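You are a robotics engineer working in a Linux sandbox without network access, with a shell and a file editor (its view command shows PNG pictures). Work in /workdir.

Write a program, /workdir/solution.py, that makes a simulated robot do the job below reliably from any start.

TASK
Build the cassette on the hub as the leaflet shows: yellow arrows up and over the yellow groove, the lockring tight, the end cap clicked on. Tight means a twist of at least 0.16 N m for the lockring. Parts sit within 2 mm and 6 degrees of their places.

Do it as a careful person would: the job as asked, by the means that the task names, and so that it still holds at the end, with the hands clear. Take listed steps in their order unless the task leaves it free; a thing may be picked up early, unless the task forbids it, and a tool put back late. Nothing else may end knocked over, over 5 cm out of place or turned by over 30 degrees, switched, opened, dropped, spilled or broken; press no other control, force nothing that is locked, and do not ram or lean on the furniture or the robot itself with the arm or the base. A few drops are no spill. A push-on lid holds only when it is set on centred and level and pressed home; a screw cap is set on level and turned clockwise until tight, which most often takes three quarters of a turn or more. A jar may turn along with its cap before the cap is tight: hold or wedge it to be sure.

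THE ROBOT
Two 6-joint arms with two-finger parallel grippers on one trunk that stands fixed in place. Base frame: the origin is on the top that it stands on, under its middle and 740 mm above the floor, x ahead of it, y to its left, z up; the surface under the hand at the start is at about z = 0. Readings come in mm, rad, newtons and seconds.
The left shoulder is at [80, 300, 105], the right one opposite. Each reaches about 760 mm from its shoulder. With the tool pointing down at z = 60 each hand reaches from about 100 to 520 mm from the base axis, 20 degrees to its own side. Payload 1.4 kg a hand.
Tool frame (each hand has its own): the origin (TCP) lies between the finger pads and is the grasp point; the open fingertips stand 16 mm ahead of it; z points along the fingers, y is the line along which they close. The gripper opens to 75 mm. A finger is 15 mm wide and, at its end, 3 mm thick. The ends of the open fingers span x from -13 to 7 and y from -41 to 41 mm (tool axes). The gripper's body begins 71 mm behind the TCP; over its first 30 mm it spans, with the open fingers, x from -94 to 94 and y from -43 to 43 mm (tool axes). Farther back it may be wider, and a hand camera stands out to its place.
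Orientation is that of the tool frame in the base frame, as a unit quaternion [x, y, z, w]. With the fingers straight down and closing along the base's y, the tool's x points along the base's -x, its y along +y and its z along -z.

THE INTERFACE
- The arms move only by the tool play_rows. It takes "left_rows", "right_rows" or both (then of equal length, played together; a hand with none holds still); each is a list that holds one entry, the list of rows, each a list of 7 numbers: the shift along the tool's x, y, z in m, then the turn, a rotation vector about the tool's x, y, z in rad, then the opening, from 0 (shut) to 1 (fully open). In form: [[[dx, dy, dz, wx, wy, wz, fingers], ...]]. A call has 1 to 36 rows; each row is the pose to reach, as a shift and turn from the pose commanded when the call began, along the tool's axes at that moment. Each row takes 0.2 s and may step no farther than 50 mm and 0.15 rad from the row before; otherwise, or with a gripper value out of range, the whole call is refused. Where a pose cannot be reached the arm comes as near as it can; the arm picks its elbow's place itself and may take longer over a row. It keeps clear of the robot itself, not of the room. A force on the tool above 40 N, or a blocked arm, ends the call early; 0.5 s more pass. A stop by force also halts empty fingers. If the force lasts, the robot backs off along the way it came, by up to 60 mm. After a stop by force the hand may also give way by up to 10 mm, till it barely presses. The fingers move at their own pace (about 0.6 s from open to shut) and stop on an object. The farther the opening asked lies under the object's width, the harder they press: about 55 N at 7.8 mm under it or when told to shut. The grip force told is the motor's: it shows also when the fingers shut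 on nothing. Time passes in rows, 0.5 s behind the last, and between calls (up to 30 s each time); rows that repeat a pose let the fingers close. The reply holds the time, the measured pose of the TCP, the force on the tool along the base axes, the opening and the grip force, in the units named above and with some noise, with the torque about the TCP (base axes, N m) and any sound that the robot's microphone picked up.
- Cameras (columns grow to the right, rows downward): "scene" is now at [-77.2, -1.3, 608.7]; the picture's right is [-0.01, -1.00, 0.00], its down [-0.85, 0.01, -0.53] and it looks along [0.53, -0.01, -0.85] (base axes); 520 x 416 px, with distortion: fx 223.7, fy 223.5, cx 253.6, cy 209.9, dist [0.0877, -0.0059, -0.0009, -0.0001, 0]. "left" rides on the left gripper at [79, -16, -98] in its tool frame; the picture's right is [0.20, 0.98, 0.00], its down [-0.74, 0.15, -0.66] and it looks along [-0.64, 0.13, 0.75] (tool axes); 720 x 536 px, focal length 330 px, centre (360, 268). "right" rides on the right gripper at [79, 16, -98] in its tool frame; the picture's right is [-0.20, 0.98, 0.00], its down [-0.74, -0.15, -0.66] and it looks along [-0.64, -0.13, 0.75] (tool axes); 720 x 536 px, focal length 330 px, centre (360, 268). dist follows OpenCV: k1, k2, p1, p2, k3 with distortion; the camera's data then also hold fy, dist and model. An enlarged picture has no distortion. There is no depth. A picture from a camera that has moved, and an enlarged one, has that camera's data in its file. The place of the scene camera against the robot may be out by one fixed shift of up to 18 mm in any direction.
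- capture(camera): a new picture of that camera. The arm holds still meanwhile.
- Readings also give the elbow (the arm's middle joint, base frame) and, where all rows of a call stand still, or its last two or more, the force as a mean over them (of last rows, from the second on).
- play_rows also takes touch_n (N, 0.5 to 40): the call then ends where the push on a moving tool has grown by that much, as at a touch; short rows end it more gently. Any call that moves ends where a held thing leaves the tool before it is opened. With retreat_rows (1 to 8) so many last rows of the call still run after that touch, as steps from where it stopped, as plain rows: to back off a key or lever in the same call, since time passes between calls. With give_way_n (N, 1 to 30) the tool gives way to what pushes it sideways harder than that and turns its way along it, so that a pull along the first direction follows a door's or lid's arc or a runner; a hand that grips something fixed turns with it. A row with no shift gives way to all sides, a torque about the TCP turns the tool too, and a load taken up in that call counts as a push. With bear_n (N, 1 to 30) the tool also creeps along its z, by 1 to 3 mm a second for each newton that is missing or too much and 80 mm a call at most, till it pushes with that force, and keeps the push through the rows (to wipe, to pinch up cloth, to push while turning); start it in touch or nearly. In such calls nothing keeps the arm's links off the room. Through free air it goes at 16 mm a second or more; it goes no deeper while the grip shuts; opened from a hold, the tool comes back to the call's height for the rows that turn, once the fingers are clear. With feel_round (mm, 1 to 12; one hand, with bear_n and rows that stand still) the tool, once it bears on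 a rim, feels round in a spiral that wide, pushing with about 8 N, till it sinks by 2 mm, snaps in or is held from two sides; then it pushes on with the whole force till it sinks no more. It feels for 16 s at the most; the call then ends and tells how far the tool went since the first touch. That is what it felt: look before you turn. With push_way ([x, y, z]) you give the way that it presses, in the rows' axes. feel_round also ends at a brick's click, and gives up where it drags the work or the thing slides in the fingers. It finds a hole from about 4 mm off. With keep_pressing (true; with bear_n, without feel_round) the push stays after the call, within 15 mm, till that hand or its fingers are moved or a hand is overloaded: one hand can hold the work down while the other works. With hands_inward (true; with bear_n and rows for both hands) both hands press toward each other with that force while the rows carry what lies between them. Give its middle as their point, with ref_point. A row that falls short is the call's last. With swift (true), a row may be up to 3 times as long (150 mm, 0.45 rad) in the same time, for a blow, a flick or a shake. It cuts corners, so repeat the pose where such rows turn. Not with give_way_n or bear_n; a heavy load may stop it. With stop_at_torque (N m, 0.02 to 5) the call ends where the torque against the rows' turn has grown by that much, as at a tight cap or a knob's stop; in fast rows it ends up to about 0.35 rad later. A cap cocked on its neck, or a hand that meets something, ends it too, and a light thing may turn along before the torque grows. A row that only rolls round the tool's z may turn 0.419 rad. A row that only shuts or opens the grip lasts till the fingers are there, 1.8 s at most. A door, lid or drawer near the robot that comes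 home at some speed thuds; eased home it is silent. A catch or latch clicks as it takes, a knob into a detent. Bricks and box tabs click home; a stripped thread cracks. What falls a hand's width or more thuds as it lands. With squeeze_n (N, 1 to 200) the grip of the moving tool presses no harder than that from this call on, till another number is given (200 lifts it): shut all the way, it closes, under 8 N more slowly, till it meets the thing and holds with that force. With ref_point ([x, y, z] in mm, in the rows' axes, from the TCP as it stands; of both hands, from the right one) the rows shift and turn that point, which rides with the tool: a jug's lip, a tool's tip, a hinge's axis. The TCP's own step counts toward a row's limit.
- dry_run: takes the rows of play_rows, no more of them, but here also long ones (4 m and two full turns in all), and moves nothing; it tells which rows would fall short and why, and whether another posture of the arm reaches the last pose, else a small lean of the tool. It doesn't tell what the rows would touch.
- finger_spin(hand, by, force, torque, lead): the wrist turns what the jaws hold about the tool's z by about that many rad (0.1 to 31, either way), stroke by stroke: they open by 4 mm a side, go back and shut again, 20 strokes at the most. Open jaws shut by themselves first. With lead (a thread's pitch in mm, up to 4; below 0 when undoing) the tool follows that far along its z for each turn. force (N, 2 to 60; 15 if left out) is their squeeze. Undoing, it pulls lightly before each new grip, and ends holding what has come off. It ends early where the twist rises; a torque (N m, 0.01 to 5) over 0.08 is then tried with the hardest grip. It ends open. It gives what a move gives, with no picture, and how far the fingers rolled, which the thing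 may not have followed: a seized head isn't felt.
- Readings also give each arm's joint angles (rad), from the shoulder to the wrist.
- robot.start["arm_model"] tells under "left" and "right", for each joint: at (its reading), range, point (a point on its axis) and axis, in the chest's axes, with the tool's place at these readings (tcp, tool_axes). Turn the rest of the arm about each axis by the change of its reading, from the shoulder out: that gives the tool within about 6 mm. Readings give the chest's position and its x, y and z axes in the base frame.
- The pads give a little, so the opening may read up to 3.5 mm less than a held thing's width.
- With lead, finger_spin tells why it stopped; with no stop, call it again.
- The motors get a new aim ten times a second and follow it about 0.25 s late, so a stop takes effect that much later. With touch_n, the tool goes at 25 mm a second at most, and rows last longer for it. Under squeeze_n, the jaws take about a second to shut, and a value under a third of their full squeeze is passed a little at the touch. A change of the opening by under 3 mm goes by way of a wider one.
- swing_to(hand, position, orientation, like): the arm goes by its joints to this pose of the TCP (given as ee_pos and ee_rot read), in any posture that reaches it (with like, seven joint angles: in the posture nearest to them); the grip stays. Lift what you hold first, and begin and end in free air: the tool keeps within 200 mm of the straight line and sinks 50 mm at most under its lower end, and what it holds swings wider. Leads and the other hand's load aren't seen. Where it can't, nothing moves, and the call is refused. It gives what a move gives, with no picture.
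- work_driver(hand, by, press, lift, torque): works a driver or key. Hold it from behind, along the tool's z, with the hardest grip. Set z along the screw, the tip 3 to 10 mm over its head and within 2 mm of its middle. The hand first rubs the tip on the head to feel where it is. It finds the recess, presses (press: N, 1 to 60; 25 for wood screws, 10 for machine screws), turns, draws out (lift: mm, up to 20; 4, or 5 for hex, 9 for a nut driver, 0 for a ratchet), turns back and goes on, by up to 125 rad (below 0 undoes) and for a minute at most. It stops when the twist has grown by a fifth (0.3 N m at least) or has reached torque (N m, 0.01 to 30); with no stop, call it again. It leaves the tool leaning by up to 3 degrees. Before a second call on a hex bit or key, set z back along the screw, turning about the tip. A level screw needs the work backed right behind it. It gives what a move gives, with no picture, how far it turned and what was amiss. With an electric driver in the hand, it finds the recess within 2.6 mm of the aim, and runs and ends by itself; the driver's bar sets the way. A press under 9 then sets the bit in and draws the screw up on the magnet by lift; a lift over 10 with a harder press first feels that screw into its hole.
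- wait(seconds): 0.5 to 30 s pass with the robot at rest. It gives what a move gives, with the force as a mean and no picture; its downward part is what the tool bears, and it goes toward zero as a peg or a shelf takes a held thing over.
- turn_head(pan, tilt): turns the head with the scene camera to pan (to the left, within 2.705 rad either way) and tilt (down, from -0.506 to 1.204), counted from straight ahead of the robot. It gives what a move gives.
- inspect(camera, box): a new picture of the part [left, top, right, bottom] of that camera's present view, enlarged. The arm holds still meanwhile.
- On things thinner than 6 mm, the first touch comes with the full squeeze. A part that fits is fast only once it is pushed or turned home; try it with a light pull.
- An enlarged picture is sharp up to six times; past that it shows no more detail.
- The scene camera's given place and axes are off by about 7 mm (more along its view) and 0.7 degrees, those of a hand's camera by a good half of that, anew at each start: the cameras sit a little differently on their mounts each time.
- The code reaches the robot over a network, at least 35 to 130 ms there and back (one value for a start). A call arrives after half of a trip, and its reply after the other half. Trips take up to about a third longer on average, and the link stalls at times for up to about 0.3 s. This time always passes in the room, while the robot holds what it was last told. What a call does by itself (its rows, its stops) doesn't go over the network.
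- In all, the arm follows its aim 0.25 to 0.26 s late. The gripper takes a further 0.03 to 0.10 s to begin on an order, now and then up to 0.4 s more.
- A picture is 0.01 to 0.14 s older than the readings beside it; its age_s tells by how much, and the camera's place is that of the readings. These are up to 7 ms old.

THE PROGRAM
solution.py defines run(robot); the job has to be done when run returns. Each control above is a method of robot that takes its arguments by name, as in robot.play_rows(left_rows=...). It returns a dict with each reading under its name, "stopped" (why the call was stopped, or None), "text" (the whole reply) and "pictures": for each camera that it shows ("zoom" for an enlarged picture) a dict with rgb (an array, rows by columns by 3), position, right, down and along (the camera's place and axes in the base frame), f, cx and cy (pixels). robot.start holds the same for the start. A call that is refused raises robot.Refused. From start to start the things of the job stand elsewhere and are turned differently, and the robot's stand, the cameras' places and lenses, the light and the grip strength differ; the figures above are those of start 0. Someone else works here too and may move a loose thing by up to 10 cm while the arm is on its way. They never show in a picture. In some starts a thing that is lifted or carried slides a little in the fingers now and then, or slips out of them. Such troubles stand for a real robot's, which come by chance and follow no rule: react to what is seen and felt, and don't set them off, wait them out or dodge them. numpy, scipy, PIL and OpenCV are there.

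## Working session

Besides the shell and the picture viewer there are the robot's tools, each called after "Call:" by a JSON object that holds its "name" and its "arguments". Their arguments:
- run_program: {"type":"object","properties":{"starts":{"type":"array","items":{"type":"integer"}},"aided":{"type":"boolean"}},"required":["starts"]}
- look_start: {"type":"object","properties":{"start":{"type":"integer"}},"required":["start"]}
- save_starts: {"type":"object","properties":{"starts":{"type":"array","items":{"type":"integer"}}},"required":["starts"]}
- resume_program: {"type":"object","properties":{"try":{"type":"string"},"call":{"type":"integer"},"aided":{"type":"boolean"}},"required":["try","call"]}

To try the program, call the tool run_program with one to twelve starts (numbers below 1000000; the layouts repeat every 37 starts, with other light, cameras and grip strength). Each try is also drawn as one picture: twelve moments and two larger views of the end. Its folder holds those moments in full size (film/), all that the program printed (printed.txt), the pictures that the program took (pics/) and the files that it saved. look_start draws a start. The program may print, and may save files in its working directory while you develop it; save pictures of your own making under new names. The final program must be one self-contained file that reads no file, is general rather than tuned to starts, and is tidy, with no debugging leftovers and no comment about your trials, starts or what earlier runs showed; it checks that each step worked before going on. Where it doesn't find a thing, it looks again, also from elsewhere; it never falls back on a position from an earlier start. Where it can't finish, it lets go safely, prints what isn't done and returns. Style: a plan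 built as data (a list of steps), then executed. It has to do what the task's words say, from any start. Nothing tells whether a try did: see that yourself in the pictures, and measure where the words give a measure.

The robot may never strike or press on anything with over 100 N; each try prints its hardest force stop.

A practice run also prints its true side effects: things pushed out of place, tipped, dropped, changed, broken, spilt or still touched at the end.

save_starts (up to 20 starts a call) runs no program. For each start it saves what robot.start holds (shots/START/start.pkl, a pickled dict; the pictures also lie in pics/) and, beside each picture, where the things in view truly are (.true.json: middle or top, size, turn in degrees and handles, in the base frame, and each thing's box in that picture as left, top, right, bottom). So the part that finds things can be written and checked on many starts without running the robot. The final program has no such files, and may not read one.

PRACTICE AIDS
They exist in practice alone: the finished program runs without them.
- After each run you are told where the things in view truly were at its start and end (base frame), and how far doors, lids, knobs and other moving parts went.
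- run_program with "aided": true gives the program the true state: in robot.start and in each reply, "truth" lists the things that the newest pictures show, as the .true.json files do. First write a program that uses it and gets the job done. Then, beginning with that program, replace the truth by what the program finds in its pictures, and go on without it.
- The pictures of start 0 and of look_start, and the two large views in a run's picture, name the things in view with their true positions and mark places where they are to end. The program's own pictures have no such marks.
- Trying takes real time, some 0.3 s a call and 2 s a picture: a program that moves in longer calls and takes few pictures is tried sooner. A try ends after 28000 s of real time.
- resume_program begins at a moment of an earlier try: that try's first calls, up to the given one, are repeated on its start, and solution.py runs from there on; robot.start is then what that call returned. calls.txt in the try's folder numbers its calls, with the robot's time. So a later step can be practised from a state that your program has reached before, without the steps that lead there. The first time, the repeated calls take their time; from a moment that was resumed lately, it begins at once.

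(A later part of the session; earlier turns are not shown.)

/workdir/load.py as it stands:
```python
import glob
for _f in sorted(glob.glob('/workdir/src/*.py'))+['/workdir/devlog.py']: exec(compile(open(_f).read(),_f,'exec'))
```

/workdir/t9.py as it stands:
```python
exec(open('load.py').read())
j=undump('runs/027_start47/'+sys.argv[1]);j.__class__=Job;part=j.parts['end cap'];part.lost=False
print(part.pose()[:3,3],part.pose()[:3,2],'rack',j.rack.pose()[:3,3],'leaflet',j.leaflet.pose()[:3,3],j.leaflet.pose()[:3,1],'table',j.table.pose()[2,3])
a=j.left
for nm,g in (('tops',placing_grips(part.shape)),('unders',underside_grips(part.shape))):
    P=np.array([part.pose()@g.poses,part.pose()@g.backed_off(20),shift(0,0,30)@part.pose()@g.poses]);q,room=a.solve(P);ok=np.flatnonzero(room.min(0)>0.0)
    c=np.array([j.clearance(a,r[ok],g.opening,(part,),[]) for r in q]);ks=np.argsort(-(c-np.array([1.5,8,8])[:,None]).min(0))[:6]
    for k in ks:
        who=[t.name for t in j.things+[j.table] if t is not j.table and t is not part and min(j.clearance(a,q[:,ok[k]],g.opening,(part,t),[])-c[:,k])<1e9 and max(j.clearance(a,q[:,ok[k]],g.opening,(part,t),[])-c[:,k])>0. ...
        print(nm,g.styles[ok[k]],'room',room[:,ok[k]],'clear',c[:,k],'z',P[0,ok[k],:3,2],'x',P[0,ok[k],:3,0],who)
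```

```bash
cd /workdir; grep -n "IDENT\|TROUBLE\|=====\|stand_up" runs/027_start47/dev.txt | grep -i "cap\|click" | cut -c1-220; time python t6.py /tmp/t6.png 027_start47; python t9.py ck818.pkl | cut -c1-200
```

```text
104:64 ===== clear_away end cap t 119.1
136:70 IDENT end cap seed [450.77 214.19   2.15] (array([442.35, 215.38,  10.64]), array([ 1.  , -0.05, -0.01]), 'yaw', 180, 'unread', False)
1140:818 ===== click_on end cap t 1247.2
1143:818 >> stand_up end cap t 1247.2
1144:818 TROUBLE click_on the end cap is out of reach ['thread_on', 'pick_up', 'stand_up']
1145:818 WITHDRAW after the end cap is out of reach ['perform', 'click_on', 'thread_on', 'pick_up', 'stand_up']
1177:821 IDENT end cap seed [448.28 214.21   2.1 ] (array([440.66, 214.15,   8.18]), array([ 1.  , -0.06, -0.02]), 'yaw', 179, 'unread', np.False_)
1179:821 >> stand_up end cap t 1253.4
1180:821 TROUBLE click_on the end cap is out of reach ['thread_on', 'pick_up', 'stand_up']
1181:821 WITHDRAW after the end cap is out of reach ['perform', 'click_on', 'thread_on', 'pick_up', 'stand_up']
1213:824 IDENT end cap seed [448.85 213.52   2.1 ] (array([441.6 , 213.76,   5.91]), array([ 1.  , -0.05, -0.04]), 'yaw', 179, 'unread', np.False_)
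1215:824 >> stand_up end cap t 1263.9
1216:824 TROUBLE click_on the end cap is out of reach ['thread_on', 'pick_up', 'stand_up']
1217:824 WITHDRAW after the end cap is out of reach ['perform', 'click_on', 'thread_on', 'pick_up', 'stand_up']
1249:827 IDENT end cap seed [448.96 214.48   2.09] (array([457.51, 213.15,   3.05]), array([-1.  ,  0.05,  0.02]), 'yaw', 179, 'unread', False)
1251:827 >> stand_up end cap t 1273.8
1252:827 TROUBLE click_on the end cap is out of reach ['thread_on', 'pick_up', 'stand_up']
1253:827 WITHDRAW after the end cap is out of reach ['perform', 'click_on', 'thread_on', 'pick_up', 'stand_up']
1285:830 IDENT end cap seed [448.85 213.37   2.11] (array([458.04, 213.67,   4.13]), array([-1.  ,  0.05,  0.03]), 'yaw', 179, 'unread', np.False_)
1287:830 >> stand_up end cap t 1284.1
1288:830 TROUBLE click_on the end cap is out of reach ['thread_on', 'pick_up', 'stand_up']
1289:830 WITHDRAW after the end cap is out of reach ['perform', 'click_on', 'thread_on', 'pick_up', 'stand_up']
0 47 0070 end  up0.00 dn0.00 best0.54 [442. 215.  11.] [ 1.   -0.05 -0.01] next 0.46 [-1.    0.03  0.01]
1 47 0821 end  up0.00 dn0.00 best0.42 [441. 214.   8.] [ 1.   -0.06 -0.02] next 0.37 [-0.06 -0.99  0.11]
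2 47 0824 end  up0.00 dn0.00 best0.39 [442. 214.   6.] [ 1.   -0.05 -0.04] next 0.39 [-1.    0.06  0.03]
3 47 0827 end  up0.00 dn0.00 best0.46 [458. 213.   3.] [-1.    0.05  0.02] next 0.40 [-0.05 -1.   -0.01]
4 47 0830 end  up0.00 dn0.00 best0.39 [458. 214.   4.] [-1.    0.05  0.03] next 0.39 [ 1.   -0.05 -0.04]
[441.59 213.8    8.12] [ 1.   -0.05 -0.02] rack [345.89 181.67  -0.72] leaflet [535.47   4.99  -2.23] [ 0.06  1.   -0.  ] table 2.094262951852847
tops 90.08 room [0.28 0.17 0.17] clear [ 1.15 30.14 31.15] z [-0.02  0.   -1.  ] x [-1.    0.05  0.02] []
tops 90.08 room [0.22 0.11 0.11] clear [-1.84 26.72 28.16] z [-0.01  0.17 -0.98] x [-1.    0.05  0.02] []
tops 90.08 room [0.31 0.21 0.21] clear [-1.87 26.68 28.13] z [-0.03 -0.17 -0.98] x [-1.    0.05  0.02] []
tops 90.08 room [0.14 0.02 0.03] clear [-4.72 22.54 25.28] z [-0.    0.34 -0.94] x [-1.    0.05  0.02] []
tops 90.08 room [0.34 0.23 0.23] clear [-4.74 22.49 25.26] z [-0.04 -0.34 -0.94] x [-1.    0.05  0.02] []
tops 90.08 room [0.34 0.22 0.23] clear [-7.4 17.7 22.6] z [-0.04 -0.5  -0.87] x [-1.    0.05  0.02] []
unders -29.92 room [0.32 0.25 0.34] clear [-16.51 -12.26   0.94] z [ 0.84 -0.48 -0.27] x [-0.55 -0.72 -0.42] ['rack']
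unders -29.92 room [0.34 0.25 0.36] clear [-12.61 -14.     7.79] z [ 0.84 -0.43 -0.34] x [-0.55 -0.64 -0.55] ['rack']
unders -29.92 room [0.39 0.32 0.44] clear [-19.81 -14.31  -3.87] z [ 0.85 -0.22 -0.49] x [-0.53 -0.27 -0.8 ] ['rack']
unders -29.92 room [0.37 0.29 0.41] clear [-20.76 -14.75   0.03] z [ 0.84 -0.29 -0.45] x [-0.54 -0.41 -0.74] ['rack']
unders -29.92 room [0.35 0.27 0.39] clear [-16.33 -15.05   3.96] z [ 0.84 -0.37 -0.4 ] x [-0.54 -0.53 -0.65] ['rack']
unders -29.92 room [0.42 0.35 0.47] clear [-23.76 -14.35  -7.53] z [ 0.85 -0.13 -0.51] x [-0.53 -0.12 -0.84] ['rack']
real	0m32.477s
user	0m58.360s
sys	0m0.107s
```

```bash
cd /workdir; cat src/d_vision.py src/b_belief.py
```

```text
# -------------------------------------------------------------------------------------- vision

def ramp(value, low, high):
    return np.clip((value - low) / (high - low), 0, 1).astype(np.float32)


def balance(rgb):
    """Gains that give the table's wood its usual colour, to take out a camera's colour cast."""
    pixels = cv2.blur(np.asarray(rgb), (5, 5)).reshape(-1, 3)[::7] + 4.0
    tint = -np.diff(np.log(pixels))
    warm = (tint.sum(1) > 0.42) & (pixels[:, 0] > 90)
    if warm.sum() < 100:
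        return np.ones(3, np.float32)
    counts, *bins = np.histogram2d(*tint[warm].T, bins=40, range=[(-0.2, 1.0)] * 2)
    peak = np.unravel_index(cv2.GaussianBlur(counts, (0, 0), 1.5).argmax(), counts.shape)
    wood = warm & (norm(tint - [bins[0][peak[0]], bins[1][peak[1]]]) < 0.1)
    return ((200, 158, 100) / np.median(pixels[wood], 0)).astype(np.float32)


class Picture:
    """A picture without distortion, taken by the camera of a node."""

    WAYS = 6

    def __init__(self, data, camera):
        self.camera, self.rgb = camera, np.asarray(data["rgb"])
        self.focal, self.centre = float(data["f"]), np.array([data["cx"], data["cy"]], float)
        self.size = np.array(self.rgb.shape[1::-1])
        self.tone = cv2.GaussianBlur(np.sqrt(self.rgb.astype(np.float32) + 4), (0, 0), 0.9)
        dx, dy = (cv2.Sobel(self.tone, cv2.CV_32F, *way, scale=1 / 8) for way in ((1, 0), (0, 1)))
        xx, xy, yy = (dx * dx).sum(2), (dx * dy).sum(2), (dy * dy).sum(2)
        self.grain = float(np.sqrt(np.percentile(xx[::4, ::4], 40))) + 0.015
        angles = np.arange(self.WAYS) * np.pi / self.WAYS
        across = [np.sqrt(np.abs(c * c * xx + 2 * c * s * xy + s * s * yy))
                  for c, s in zip(np.cos(angles).tolist(), np.sin(angles).tolist())]
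        self.edges = []
        for k in range(self.WAYS):
            clear = np.maximum(across[k] - 1.5 * across[k - self.WAYS // 2] - 2 * self.grain, 0)
            self.edges.append(clear / (clear + 0.2))
        self.maps = {}

    def colour(self, name):
        if name not in self.maps:
            r, g, b = np.log(cv2.GaussianBlur(self.rgb * self.camera.gains, (0, 0), 0.8) + 8).transpose(2, 0, 1)
            self.maps[name] = {
                "red": lambda: ramp(r - np.maximum(g, b), 0.45, 0.8),
                "blue": lambda: ramp(b - r, 0.3, 0.55) * ramp(g - r, 0, 0.15),
                "purple": lambda: ramp(np.minimum(r, b) - g, 0.15, 0.4),
                "yellow": lambda: np.maximum(ramp(g - b, 0.7, 1.0) * ramp(r - g, 0.75, 0.55),
                                             ramp(self.rgb[..., 1], 235, 245) * ramp(self.rgb[..., 2], 205, 190)),
                "grey": lambda: ramp(r - b, 0.4, 0.2) * ramp(g, 5.2, 4.9),
                "white": lambda: ramp(r - b, 0.45, 0.3) * ramp(g, 4.9, 5.15),
                "black": lambda: ramp(g, 4.9, 3.4),
            }[name]()
        return self.maps[name]

    def pixels(self, points):
        """Image places of points that are given in the camera's frame."""
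        return points[..., :2] / np.maximum(points[..., 2:], 1) * self.focal + self.centre

    def project(self, points):
        return self.pixels(apply(inv(self.camera.pose()), points))

    def ground(self, pixels, z):
        """Where the lines of sight through pixels meet a level."""
        eye = self.camera.pose()
        ways = np.insert((pixels - self.centre) / self.focal, 2, 1, axis=-1) @ eye[:3, :3].T
        return eye[:3, 3] + ways * (z - eye[2, 3]) / np.minimum(ways[..., 2:], -1e-3)

    def way(self, normals):
        """Which of the edge maps holds edges with these normals."""
        return np.round(np.arctan2(normals[..., 1], normals[..., 0]) / np.pi * self.WAYS).astype(int) % self.WAYS

    def inside(self, pixels, border=4):
        return ((pixels > border) & (pixels < self.size - border)).all(-1)

    def sample(self, image, pixels):
        at = np.clip(pixels, 0, self.size - 1).astype(int)
        return image[at[..., 1], at[..., 0]]

    def flow(self, view, points):
        """How the pixels of a thing's points move with a small motion of the thing."""
        seen = apply(view, points)
        depth = np.maximum(seen[:, 2], 1)[:, None, None]
        lens = np.concatenate([np.tile(np.eye(2), (len(seen), 1, 1)), -seen[:, :2, None] / depth], 2)
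        shifts = self.focal / depth * lens @ view[:3, :3]
        return np.concatenate([shifts, np.cross(points[:, None], shifts)], 2)

    def match(self, pixels, normals, scale):
        """How far along its normal the likeliest edge lies from each pixel, and its weight."""
        steps = np.arange(-2.5 * scale - 2, 2.5 * scale + 2.01, 0.5)
        line = pixels[:, None] + steps[:, None] * normals[:, None] - 0.5
        tone = sum(cv2.remap(self.tone, (line + k * (normals[:, ::-1] * [-1, 1])[:, None]).astype(np.float32),
                             None, cv2.INTER_LINEAR, borderMode=cv2.BORDER_REPLICATE) for k in (-1.5, 0, 1.5)) / 3
        slope = norm(tone[:, 2:] - tone[:, :-2])
        before, here, after = slope[:, :-2], slope[:, 1:-1], slope[:, 2:]
        places = steps[2:-2] + 0.25 * np.clip((before - after) / np.minimum(before - 2 * here + after, -1e-6), -2, 2)
        strength = np.where((here > before) & (here >= after), np.maximum(here - 2 * self.grain, 0), 0)
        best = np.arange(len(pixels)), (strength * np.exp(-0.5 * (places / scale) ** 2)).argmax(1)
        miss, strength = places[best], strength[best]
        return miss, strength / (strength + 0.15) / (1 + (miss / scale) ** 2) ** 2


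class Thing(Node):
    """Something with a shape. A sprocket is unread until its arrow has been seen."""

    def __init__(self, belief, name, shape, parent, value, sigma):
        super().__init__(belief, parent, value, sigma)
        self.name, self.shape, self.lost, self.unread = name, shape, False, bool(shape.teeth)

    def turn_over(self, sigma):
        """Supposes that a sprocket lies the other way up."""
        self.put(self.parent, self.value @ shift(0, 0, 2 * self.shape.height - SHEET) @ rx(180), sigma)


class Sight:
    """The visible edges of one thing in one picture."""

    def __init__(self, picture, thing, hidden):
        self.picture, self.thing = picture, thing
        self.slip = np.zeros(6)
        view, pose = self.view(), thing.pose()
        eye = picture.camera.pose()[:3, 3]
        edge_on = bool(thing.shape.teeth) * ramp(abs(unit(inv(view)[:3, 3])[2]), 0.28, 0.14)
        self.slack = thing.shape.slack + edge_on * spread((3, 3, 0), (0, 0, 6))

        def visible(points):
            seen = apply(view, points)
            return picture.inside(picture.pixels(seen)) & (seen[:, 2] > 20) & ~hidden(apply(pose, points), eye, thing)

        points, tangents, outward = thing.shape.outline(inv(view)[:3, 3])
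        keep = visible(points)
        self.points = points[keep]
        shifts = picture.flow(view, self.points)[..., :3]
        normals = unit(np.einsum("nij,nj->ni", shifts, tangents[keep]))[:, ::-1] * [1, -1]
        self.normals = normals * np.sign(np.einsum("ni,nij,nj->n", normals, shifts, outward[keep]) + 1e-9)[:, None]
        self.spots = [(colour, spots[visible(spots)], wanted) for colour, spots, wanted in thing.shape.spots]

    def view(self):
        return inv(self.picture.camera.pose()) @ self.thing.pose() @ frame(self.slip[:3], self.slip[3:])

    def evidence(self, scale):
        """Normal equations for the thing's pose against the camera. Edges may all look a little
        too wide, and each picture may be off as a whole by its slack, most of all from a sprocket's edge."""
        view = self.view()
        miss, weight = self.picture.match(self.picture.pixels(apply(view, self.points)), self.normals, scale)
        self.quality = float(weight.mean())
        law = np.c_[np.einsum("ni,nij->nj", self.normals, self.picture.flow(view, self.points)), np.ones(len(miss))]
        weight = weight / scale ** 2
        H, b = law.T @ (law * weight[:, None]), law.T @ (weight * miss)
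        share = H[:6, 6] / (H[6, 6] + 1 / 0.4 ** 2)
        H, b = H[:6, :6] - np.outer(share, H[6, :6]), b[:6] - share * b[6]
        damp = np.linalg.inv(np.eye(6) + H * self.slack ** 2)
        return damp @ H, damp @ (b + H @ self.slip)


def search(belief, sights, random):
    """Looks for the best match of edges and colours among all likely errors, coarse to fine."""
    laws = np.vstack([sight.thing.against(sight.picture.camera) for sight in sights])
    values, vectors = np.linalg.eigh(laws @ belief.cover @ laws.T)
    kept = values > 1e-12
    root, lift = vectors[:, kept] * np.sqrt(values[kept]), belief.cover @ laws.T @ (vectors[:, kept] / np.sqrt(values[kept]))
    groups, across = [], []
    for k, sight in enumerate(sights):
        picture, view = sight.picture, sight.view()
        some = random.permutation(len(sight.points))[:150]
        normals = sight.normals[some]
        ways = picture.way(normals)
        sets = [(way, sight.points[some][ways == way], 1.0) for way in range(picture.WAYS)]
        for key, points, sign in sets + [(colour, spots, 1.0 if wanted else -1.0) for colour, spots, wanted in sight.spots]:
            if len(points):
                flow = picture.flow(view, points) @ root[6 * k:6 * k + 6]
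                groups.append((picture, key, picture.pixels(apply(view, points)), flow, sign))
        across.append(np.einsum("ni,nij->nj", normals, picture.flow(view, sight.points[some]) @ root[6 * k:6 * k + 6]))
    across = np.vstack(across)
    _, reach, axes = np.linalg.svd(across / np.sqrt(len(across)), full_matrices=False)
    if reach[0] < 1.5:
        return np.zeros(len(lift))
    axes, reach = axes[reach > 0.4], reach[reach > 0.4]
    groups = [(*group[:3], (group[3] @ axes.T).astype(np.float32), group[4]) for group in groups]
    tries = random.normal(size=(3000, len(reach))) * random.uniform(0.5, 1.6, (3000, 1))
    for scale in np.geomspace(max(reach[0] / 2.5, 2), 1.5, max(2, round(np.log2(reach[0])))):
        maps, width = {}, (2 * round(scale / 2) + 1,) * 2
        for picture, key, *_ in groups:
            if (picture, key) not in maps:
                image = picture.colour(key) if isinstance(key, str) else cv2.dilate(picture.edges[key], np.ones(width))
                maps[picture, key] = cv2.blur(cv2.blur(image, width), width)
        for _ in range(3):
            score = -0.5 * norm(tries) ** 2
            for picture, key, pixels, flow, sign in groups:
                moved = pixels + (tries.astype(np.float32) @ flow.reshape(-1, len(reach)).T).reshape(len(tries), -1, 2)
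                score += 0.7 * sign * picture.sample(maps[picture, key], moved).sum(1)
            best = tries[np.argsort(-score)[:40]]
            jitter = random.normal(size=(760, len(reach))) * np.minimum(0.6, scale / reach) * random.uniform(0.2, 1, (760, 1))
            tries = np.vstack([best, np.tile(best, (19, 1)) + jitter])
    return lift @ axes.T @ best[0]


def refine(belief, pictures, things, hidden, random):
    """Corrects the belief with what the pictures show of the things. Returns for each thing the
    share of its edges that were found."""
    def sights():
        found = [Sight(picture, thing, hidden) for picture in pictures for thing in things]
        return [sight for sight in found if len(sight.points) >= 12]

    seen = sights()
    if not seen:
        return {thing: 0.0 for thing in things}
    total = search(belief, seen, random)
    belief.nudge(total)
    seen, same = sights() or seen, np.eye(len(total))
    laws = [sight.thing.against(sight.picture.camera) for sight in seen]
    for scale in (3.0, 3.0, 2.2, 2.2, 1.6, 1.3, 1.3, 1.3):
        equations = [sight.evidence(scale) for sight in seen]
        H = sum(law.T @ part @ law for law, (part, _) in zip(laws, equations))
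        b = sum(law.T @ part for law, (_, part) in zip(laws, equations))
        cover = np.linalg.solve(same + belief.cover @ H, belief.cover)
        step = cover @ (b + H @ total) - total
        for sight, law, (H, b) in zip(seen, laws, equations):
            sight.slip = sight.slack ** 2 * (b - H @ law @ step)
        belief.nudge(step)
        total = total + step
    belief.cover = (cover + cover.T) / 2
    return {thing: max([sight.quality for sight in seen if sight.thing is thing], default=0.0) for thing in things}


class Tracing:
    """The edges in a picture that no known thing accounts for, near a point. Sprockets and spacers
    that lie anyhow are matched against them."""

    def __init__(self, picture, point, covered, sights, floor):
        self.picture, self.maps, self.floor = picture, {}, floor
        self.zoom = picture.focal / norm(point - picture.camera.pose()[:3, 3])
        self.edges = [edges * ~covered for edges in picture.edges]
        for sight in sights:
            for pixel, normal in zip(picture.pixels(apply(sight.view(), sight.points)), sight.normals):
                ends = [tuple(map(int, pixel + k * self.zoom * normal[::-1] * [-1, 1])) for k in (-2, 2)]
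                for way in picture.way(normal) + np.arange(-1, 2):
                    cv2.line(self.edges[way % picture.WAYS], *ends, 0, round(2 + self.zoom))

    def plausible(self, shape, poses):
        """Whether poses show the part's face and let it rest on the bench or on something low."""
        normals, middles = poses[..., :3, 2], poses[..., :3, 3]
        facing = np.abs((normals * unit(self.picture.camera.pose()[:3, 3] - middles)).sum(-1))
        lowest = middles[..., 2] - shape.radius * norm(normals[..., :2]) - self.floor
        return (facing > 0.45) & (lowest > -8) & (lowest < 40)

    def rate(self, line, poses, mm):
        """How well a line in the plane of each pose lies on edges, give or take some mm."""
        picture, (points, normals) = self.picture, line
        if mm not in self.maps:
            near, wide = ((2 * round(width / 2) + 1,) * 2 for width in (max(mm * self.zoom, 2), (3 * mm + 6) * self.zoom))
            maps = [cv2.blur(cv2.dilate(edges, np.ones(near)), near) for edges in self.edges]
            self.maps[mm] = np.array([image - 0.6 * cv2.blur(image, wide) for image in maps])
        pixels = picture.project(apply(poses, level(points, 0)))
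        along = picture.project(apply(poses, level(points + normals[:, ::-1] * [-1, 1], 0))) - pixels
        at = np.clip(pixels, 0, picture.size - 1).astype(int)
        return (self.maps[mm][picture.way(along[..., ::-1] * [1, -1]), at[..., 1], at[..., 0]] * picture.inside(pixels)).mean(-1)


def trace(tracing, shape, seed, random):
    """The score and the pose of the best match of a sprocket or a spacer near a seed pose."""
    rim = shape.walls[0][:2] if shape.teeth else circle(shape.radius, 40)
    some = random.permutation(len(rim[0]))[:70]
    line = [np.vstack([outer[some], inner]) for outer, inner in zip(rim, circle(BORE, 30))]
    best = np.array([seed @ shift(0, 0, shape.height), shift(*seed[:3, 3])] * 15)
    sight = unit(tracing.picture.camera.pose()[:3, 3] - seed[:3, 3])
    for mm, amount in ((4, 1), (4, 0.7), (2.5, 0.5), (2.5, 0.35), (1.2, 0.2), (1.2, 0.12), (1.2, 0.07)):
        tries = np.tile(best, (20, 1, 1))
        noise = amount * random.uniform(0.2, 1, (len(tries), 1)) * random.normal(size=(len(tries), 7))
        tries[:, :3, 3] += 3 * noise[:, :3] + 25 * noise[:, 6:] * sight
        tries[:, :3, :3] = tries[:, :3, :3] @ Rotation.from_rotvec(0.35 * noise[:, 3:6]).as_matrix()
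        tries = np.vstack([best, tries])
        scores = tracing.rate(line, tries, mm) * tracing.plausible(shape, tries) - 0.06 * norm(tries[:, 2, :2])
        best = tries[np.argsort(-scores)[:30]]
    return scores.max(), best[0] @ shift(0, 0, -shape.height)


# -------------------------------------------------------------------------------------- belief

class Belief:
    """The joint covariance of all estimates. The estimates themselves are held by the nodes."""

    def __init__(self):
        self.cover = np.zeros((0, 0))
        self.nodes = []

    def enrol(self, node, sigma):
        known = len(self.cover)
        self.cover = np.pad(self.cover, (0, len(sigma)))
        self.cover[known:, known:] = np.diag(np.square(sigma))
        self.nodes.append(node)
        return slice(known, known + len(sigma))

    def nudge(self, step):
        for node in self.nodes:
            node.nudge(step[node.rows])

    def keep(self):
        return self.cover.copy(), [node.value for node in self.nodes]

    def restore(self, kept):
        self.cover = kept[0].copy()
        for node, value in zip(self.nodes, kept[1]):
            node.value = value

    def carry(self, rows, law, noise):
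        """Replaces some errors by a linear function of all errors plus fresh noise."""
        self.cover[rows] = law @ self.cover
        self.cover[:, rows] = self.cover @ law.T
        self.cover[rows, rows] += np.diag(np.square(noise))


class Node:
    """A frame whose pose in its parent's frame is estimated."""

    def __init__(self, belief, parent, value, sigma):
        self.belief, self.parent, self.value = belief, parent, value
        self.rows = belief.enrol(self, sigma)

    def pose(self):
        return self.parent.pose() @ self.value if self.parent else self.value

    def motion(self):
        """How the frame moves in the base frame with each of the errors."""
        law = self.parent.motion() if self.parent else np.zeros((6, len(self.belief.cover)))
        law[:, self.rows] += adjoint(self.pose())
        return law

    def against(self, other):
        """How the frame moves against another one with each of the errors, in its own axes."""
        return adjoint(inv(self.pose())) @ (self.motion() - other.motion())

    def doubt(self, other):
        law = self.against(other)
        return np.sqrt(np.abs(np.diag(law @ self.belief.cover @ law.T)))

    def nudge(self, step):
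        if step.any():
            self.value = self.value @ frame(step[:3], step[3:])

    def attach(self, parent, noise):
        """Lets the frame ride with another one from now on."""
        self.belief.carry(self.rows, self.against(parent), noise)
        self.parent, self.value = parent, inv(parent.pose()) @ self.pose()

    def loosen(self, noise):
        self.attach(self.parent, noise)

    def put(self, parent, value, sigma):
        self.belief.carry(self.rows, np.zeros((6, len(self.belief.cover))), sigma)
        self.parent, self.value = parent, value


class Joints(Node):
    """The tool frame of an arm. A true joint angle is its reading plus a fixed offset, a sag
    under the arm's weight and a rest that changes as the arm moves."""

    OFFSET = np.radians([1.5, 1.5, 1.5, 2.5, 2.5, 2.5])
    SAG = np.radians([0, 0.15, 0.2, 0.8, 0.8, 0])
    REST = np.radians([0.15, 0.15, 0.15, 0.3, 0.3, 0.3])

    def __init__(self, belief, side, q):
        super().__init__(belief, None, np.zeros(18), np.r_[self.OFFSET, self.SAG, self.REST])
        self.side, self.q, self.load = side, q, weight_torques(side, q)

    @staticmethod
    def fade(move):
        return np.exp(-norm(move * [2, 2, 2, 2, 2, 0.4]))

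    def moved_to(self, q):
        fade = self.fade(q - self.q)
        rows = slice(self.rows.stop - 6, self.rows.stop)
        self.belief.carry(rows, fade * np.eye(len(self.belief.cover))[rows], self.REST * np.sqrt(1 - fade ** 2))
        self.value = np.r_[self.value[:12], fade * self.value[12:]]
        self.q, self.load = q, weight_torques(self.side, q)

    def true(self):
        return self.q + self.value[:6] + self.value[6:12] * self.load + self.value[12:]

    def reading_for(self, q):
        rest = self.value[12:] * self.fade(q - self.true())
        return q - self.value[:6] - self.value[6:12] * weight_torques(self.side, q - self.value[:6]) - rest

    def pose(self):
        return forward(self.side, self.true())

    def motion(self):
        law = np.zeros((6, len(self.belief.cover)))
        turns = joint_motions(self.side, links(self.side, self.true()))
        law[:, self.rows] = np.hstack([turns, turns * self.load, turns])
        return law

    def nudge(self, step):
        self.value = self.value + step
```

View /tmp/t6.png

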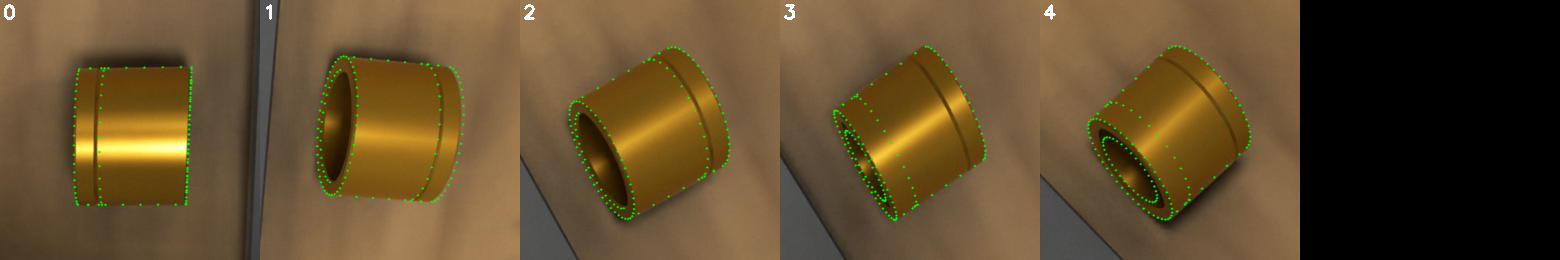

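```bash
cd /workdir; cat src/g_survey.py; cat f6.py; cat fake.py | head -80
```

```text
# -------------------------------------------------------------------------------------- survey

PARKED = np.array([-1.9, 0.15, 1.35, 0.85, 1.57, 0])
RESTING = np.array([-0.6, -0.7, 1.8, 1.1, 1.57, 0])
ON_TRAY = {"14": ((-24, 35), 148), "13": ((-96, 105), 171), "12": ((-24, -105), 194), "11": ((-96, -35), 217)}
SPACER_POSTS = [(-24, 105), (48, 105), (-96, 35), (-24, -35), (48, -35), (-96, -105), (48, -105)]


class Survey(Cell):
    """Finds the fixtures and calibrates the arms on them."""

    def __init__(self, robot):
        super().__init__(robot)
        self.stand, self.tray = self.fixture("hub", stand_shape()), self.fixture("tray", tray_shape())
        self.rack, self.leaflet = self.fixture("rack", rack_shape()), self.fixture("leaflet", leaflet_shape(), LEAN - 90)
        self.hub = self.add("freehub", freehub_shape(), self.stand, shift(0, 0, TOP), spread(0.3, (0.05, 0.05, 0.3)))
        self.fixtures, self.parts = [self.stand, self.hub, self.tray, self.rack], {}
        self.add("feet of the posts", post_feet_shape(), self.tray, np.eye(4), spread(0, 0))
        self.add("next work places", neighbours_shape(), self.stand, np.eye(4), spread(0, 0))
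        self.expect_parts()

    def fixture(self, name, shape, tilt=0.0):
        return self.add(name, shape, Node(self.belief, self.table, np.eye(4), spread(0, 0)), ry(tilt), spread(0, 0))

    def expect_parts(self):
        """Expects the sprockets and the spacers in their holders; the other parts may lie anywhere."""
        for teeth, (x, y) in SLOTS.items():
            shape = sprocket_shape(teeth)
            place = shift(x + SHEET / 2, y, 8.2 + shape.radius) @ ry(-90)
            self.parts[str(teeth)] = self.add(f"{teeth}-tooth sprocket", shape, self.rack, place, spread((0.5, 1, 0.7), (0.3, 1, 2)))
        lying = spread((0.7, 0.7, 0.1), (0.1, 0.1, 3))
        for key, (post, yaw) in ON_TRAY.items():
            shape = sprocket_shape(int(key), SPACER if int(key) < 13 else 0)
            self.parts[key] = self.add(f"{key}-tooth sprocket", shape, self.tray, shift(*post, 24) @ rz(yaw), lying)
        for k, post in enumerate(SPACER_POSTS, 1):
            self.parts[f"s{k}"] = self.add(f"spacer {k}", spacer_shape(), self.tray, shift(*post, 24), lying * [1, 1, 1, 1, 1, 0])
        for key, shape in (("lockring", lockring_shape()), ("end cap", cap_shape())):
            self.parts[key] = self.add(key, shape, None, np.eye(4), spread(0, 0))
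            self.parts[key].lost = True

    def open_view(self):
        """Lifts both hands, calibrates their cameras on the fingers and turns the arms aside."""
        for arm in self.arms:
            raised = np.r_[arm.tool.q[0], -0.35, 1.35, 1.15, 1.57, 0]
            if not arm.follow([np.r_[arm.tool.q[0], -0.2, arm.tool.q[2:]], raised], FULL_OPENING):
                raise Trouble(f"the {arm.name} arm cannot be raised")
            for stop in (np.r_[PARKED[0], raised[1:]], PARKED):
                tips = apply(arm.pose(), (0, 0, -8))
                self.fit([self.picture(arm.camera, tips, 42)], [arm.fingers], {arm.fingers: 0.5})
                if not arm.follow([stop]):
                    raise Trouble(f"the {arm.name} arm cannot be turned aside")
            if arm.camera.doubt(arm.tool)[2] > 1.5:
                raise Trouble(f"the {arm.name} camera does not see its fingers")

    def locate(self, picture, thing, middle, reach, step, yaws):
        """Searches a picture for a fixture, around a place and up to some mm from it."""
        places = grid(*(np.arange(-far, far + 1, step) for far in reach), yaws)
        poses = shifts(*(middle + places[:, :2]).T, 0) @ rz(places[:, 2])
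        covered = self.covered(picture)
        scores = np.concatenate([self.scan(picture, thing.shape, part @ thing.value, covered)
                                 for part in np.array_split(poses, 1 + len(poses) // 4000)])
        best = (scores * np.exp(-0.15 * norm(places[:, :2] / reach) ** 2)).argmax()
        thing.parent.put(self.table, poses[best], spread((16, 16, 0.15), (0, 0, 4)))
        return scores[best] > 0.12

    def turn_head(self, pan, tilt):
        self.robot.turn_head(pan=float(pan), tilt=float(tilt))
        return self.picture(self.scene)

    def locate_beside(self, picture, thing):
        """Searches for a fixture that stands beside or behind the hub."""
        side, reach = {self.tray: ((0, -220), 60), self.rack: ((0, 220), 60), self.leaflet: ((170, 0), 140)}[thing]
        return self.locate(picture, thing, self.stand.pose()[:2, 3] + side, (reach, reach), reach / 15, np.arange(-15, 16, 3))

    def find_fixtures(self):
        if not any(self.locate(self.turn_head(pan, 0.95), self.stand, (330, -150), (280, 700), 6, [0]) for pan in (0, -0.7, 0.7)):
            raise Trouble("the hub is not in sight")
        x, y = self.stand.pose()[:2, 3]
        self.turn_head(np.arctan2(y, x + 60), np.arctan2(560, np.hypot(x + 100, y)))
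        views = {self.rack: (0, 170, 20, 230), self.tray: (0, -170, 20, 260), self.leaflet: (230, 0, 130, 350)}
        pictures = {thing: self.picture(self.scene, (x + dx, y + dy, z), radius) for thing, (dx, dy, z, radius) in views.items()}
        for thing, picture in pictures.items():
            if not self.locate_beside(picture, thing):
                raise Trouble(f"the {thing.name} is not in sight")
        for thing, picture in pictures.items():
            if not self.fit([picture], [self.stand, self.hub, thing], {thing: 0.4}):
                self.fit([picture], [self.stand, self.hub])

    def calibrate(self):
        """Looks at the fixtures with each hand from several sides."""
        for arm, plate in zip(self.arms, (self.tray, self.rack)):
            views = [(self.stand, 260, (-0.4, -0.4, 1)), (plate, 260, (-0.5, 0.1, 1)), (self.hub, 190, (-0.1, -0.7, 1)),
                     (self.hub, 190, (-0.6, 0.1, 1)), (plate, 330, (-0.8, 0.3, 1)), (self.stand, 300, (-0.8, 0, 1))]
            seen = []
            for thing, distance, way in views:
                point = apply(thing.pose(), (0, 0, 70 if thing is self.stand else 0))
                try:
                    arm.travel(self.viewpoint(arm, point, distance, np.multiply(way, (1, arm.side, 1))), SLIT)
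                except Trouble:
                    continue
                picture = self.picture(arm.camera)
                if self.fit([picture], self.fixtures, {thing: 0.35}) or (
                        thing is plate and self.locate_beside(picture, plate) and self.fit([picture], self.fixtures, {plate: 0.35})):
                    seen.append(thing)
                if thing is self.hub:
                    self.fit([self.picture(arm.camera, apply(thing.pose(), (0, 0, -15)), 40)], [self.hub, self.stand], {thing: 0.35})
                if len(seen) > 3 and plate in seen:
                    break
            if len(seen) < 2 or plate not in seen:
                raise Trouble(f"the {arm.name} camera does not make out the fixtures")
            arm.travel(RESTING)
exec(open('f1.py').read().split("if __name__")[0])
def axis(p,z):
    z=unit(np.array(z,float));x=unit(np.cross(z,(0.3,1,0.1)));T=shift(*p);T[:3,:3]=np.c_[x,np.cross(z,x),z];return T
CASES={'10':('0051',(444,215,9),(1,-.06,0)),'12':('0052',(360,-163,0),(0,0,1)),'20':('0052',(456,50,0),(0,0,1)),'31':('0063',(441,-255,7.7),(0,0,1))}
def case(name):
    tag,p,z=CASES[name];j0=loadfit('019_start'+name,tag)[0];j0.__class__=Job;dump(j0,'/tmp/j.pkl')
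    j,f=fakejob(Job,0,0,'/tmp/j.pkl');part=j.parts['end cap'];part.put(j.table,axis(p,z),spread(1,1));part.lost=False;j.find=lambda p:None
    for a in j.arms: a.travel(RESTING)
    print(name,'hub',j.hub.pose()[:3,3].round(),'rack',j.rack.pose()[:3,3].round(),'leaflet',j.leaflet.pose()[:3,3].round(),j.leaflet.pose()[:3,1])
    return j,f,part
if __name__=='__main__':
  for name in sys.argv[1:] or CASES:
    j,f,part=case(name);t=time.time()
    try:
        j.clear_away('end cap');print('  after clear_away',part.pose()[:3,3].round(),part.pose()[:3,2])
        for k in LEAFLET_ORDER: j.expect_seated(j.parts[k])
        j.pick_up(part);print('  ok',j.carrier(part).name,round(f.t),round(time.time()-t))
    except Trouble as e:
        print('  TROUBLE',e)
        for nm,g in (('tops',placing_grips(part.shape)),('unders',underside_grips(part.shape))):
            for a in j.arms:
                P=np.array([part.pose()@g.poses,part.pose()@g.backed_off(20),shift(0,0,30)@part.pose()@g.poses]);q,room=a.solve(P);ok=room.min(0)>0.05
                if ok.any():
                    c=np.array([j.clearance(a,r[ok],g.opening,(part,),[]) for r in q]);k=np.argsort(-(c-np.array([1.5,8,8])[:,None]).min(0))[:3];print('   ',nm,a.name,ok.sum(),c[:,k].T.round(1).tolist(),P[0][ok][k][:,:3,2].round(2).tolist())
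# kinematic stand-in for the robot: catches crashes and planning failures offline
exec(open('load.py').read())
class Fake:
    class Refused(Exception): pass
    def __init__(s,j):
        s.j=j;s.start=None;s.T={a.name:forward(a.side,a.tool.q) for a in j.arms};s.w={a.name:a.width for a in j.arms};s.least={'left':0,'right':0};s.t=0;s.calls=0;s.npic=0
    def read(s,text=''):
        r={'stopped':None,'text':text,'clock':s.t};s.calls+=1
        for n,T in s.T.items(): r.update({n+'_ee_pos':T[:3,3],n+'_ee_rot':Rotation.from_matrix(T[:3,:3]).as_quat(),n+'_width':s.w[n],n+'_gripper_force':0,n+'_contact_force':[0,0,0],n+'_wrist_torque':[0,0,0.6]})
        return r
    def play_rows(s,**a):
        n0='left' if 'left_rows' in a else 'right';T0=s.T[n0]
        for n in s.T:
            if n+'_rows' in a:
                rows=np.array(a[n+'_rows'][0]);assert 1<=len(rows)<=36
                P=[np.eye(4)]+[frame(r[:3]*1000,r[3:6]) for r in rows]
                for p,q in zip(P,P[1:]):
                    o=offset(p,q)
                    if norm(o[:3])>50 or norm(o[3:])>0.15: raise Exception('row too long %s'%o)
                s.T[n]=s.T[n]@P[-1];o=rows[-1,6]*75
                if o>s.least[n]: s.least[n]=0 if o>0 else s.least[n]
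                s.w[n]=max(o,s.least[n]);s.t+=0.2*len(rows)+0.6
        r=s.read('heard: snap')
        if 'stop_at_torque' in a:
            s.strokes=getattr(s,'strokes',0)+1
            if s.strokes>3: r['stopped']='torque';r['text']='now the measured';s.T[n0]=T0;r.update({k:v for k,v in s.read().items() if k not in('stopped','text')})
        return r
    def swing_to(s,hand,position,orientation,like): s.T[hand]=pose_of(position,orientation);return s.read()
    def wait(s,seconds): return s.read()
def fakejob(Job,dx,dy,ck='runs/014_start0/ck37.pkl'):
    global SPY
    j=undump(ck);j.__class__=Job;reshape(j)
    for t in j.fixtures+[j.leaflet]:
        if t.parent.parent is j.table: t.parent.value=shift(dx,dy,0)@t.parent.value
    f=Fake(j);j.robot=spy(f);j.quality={t:0.6 for t in j.things}
    class P: pass
    def pic(camera,point=None,radius=None):
        if point is not None: camera.box(point,radius)
        f.npic+=1;f.t+=0.3;p=P();p.camera=camera;return p
    j.picture=pic;j.fit=lambda *a,**k:True;j.tinted=lambda *a:True;j.read_arrow=lambda p,part:setattr(part,'unread',False) or True
    for a in j.arms:
        def lean(forces,point,q=None,a=a):
            F=np.asarray(forces,float);return inverse(a.side,shifts(*(F*(0.3,0.3,1.5)).T)@forward(a.side,a.aim))[0]-a.aim
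        a.lean=lean
    g=j.grasp
    def grasp(arm,part,grip):
        fi=arm.fingers_to
        def ft(o,**k):
            f.least[arm.name]=grip.width-1;return fi(o,**k)
        arm.fingers_to=ft
        try: return g(arm,part,grip)
        finally: del arm.fingers_to
    j.grasp=grasp
    return j,f
LOGF=open('/tmp/fake.txt','w')
SHIFTS=((0,0),(0,-250),(0,-300),(0,-350),(-50,-350),(-100,-350),(-150,-350))
```

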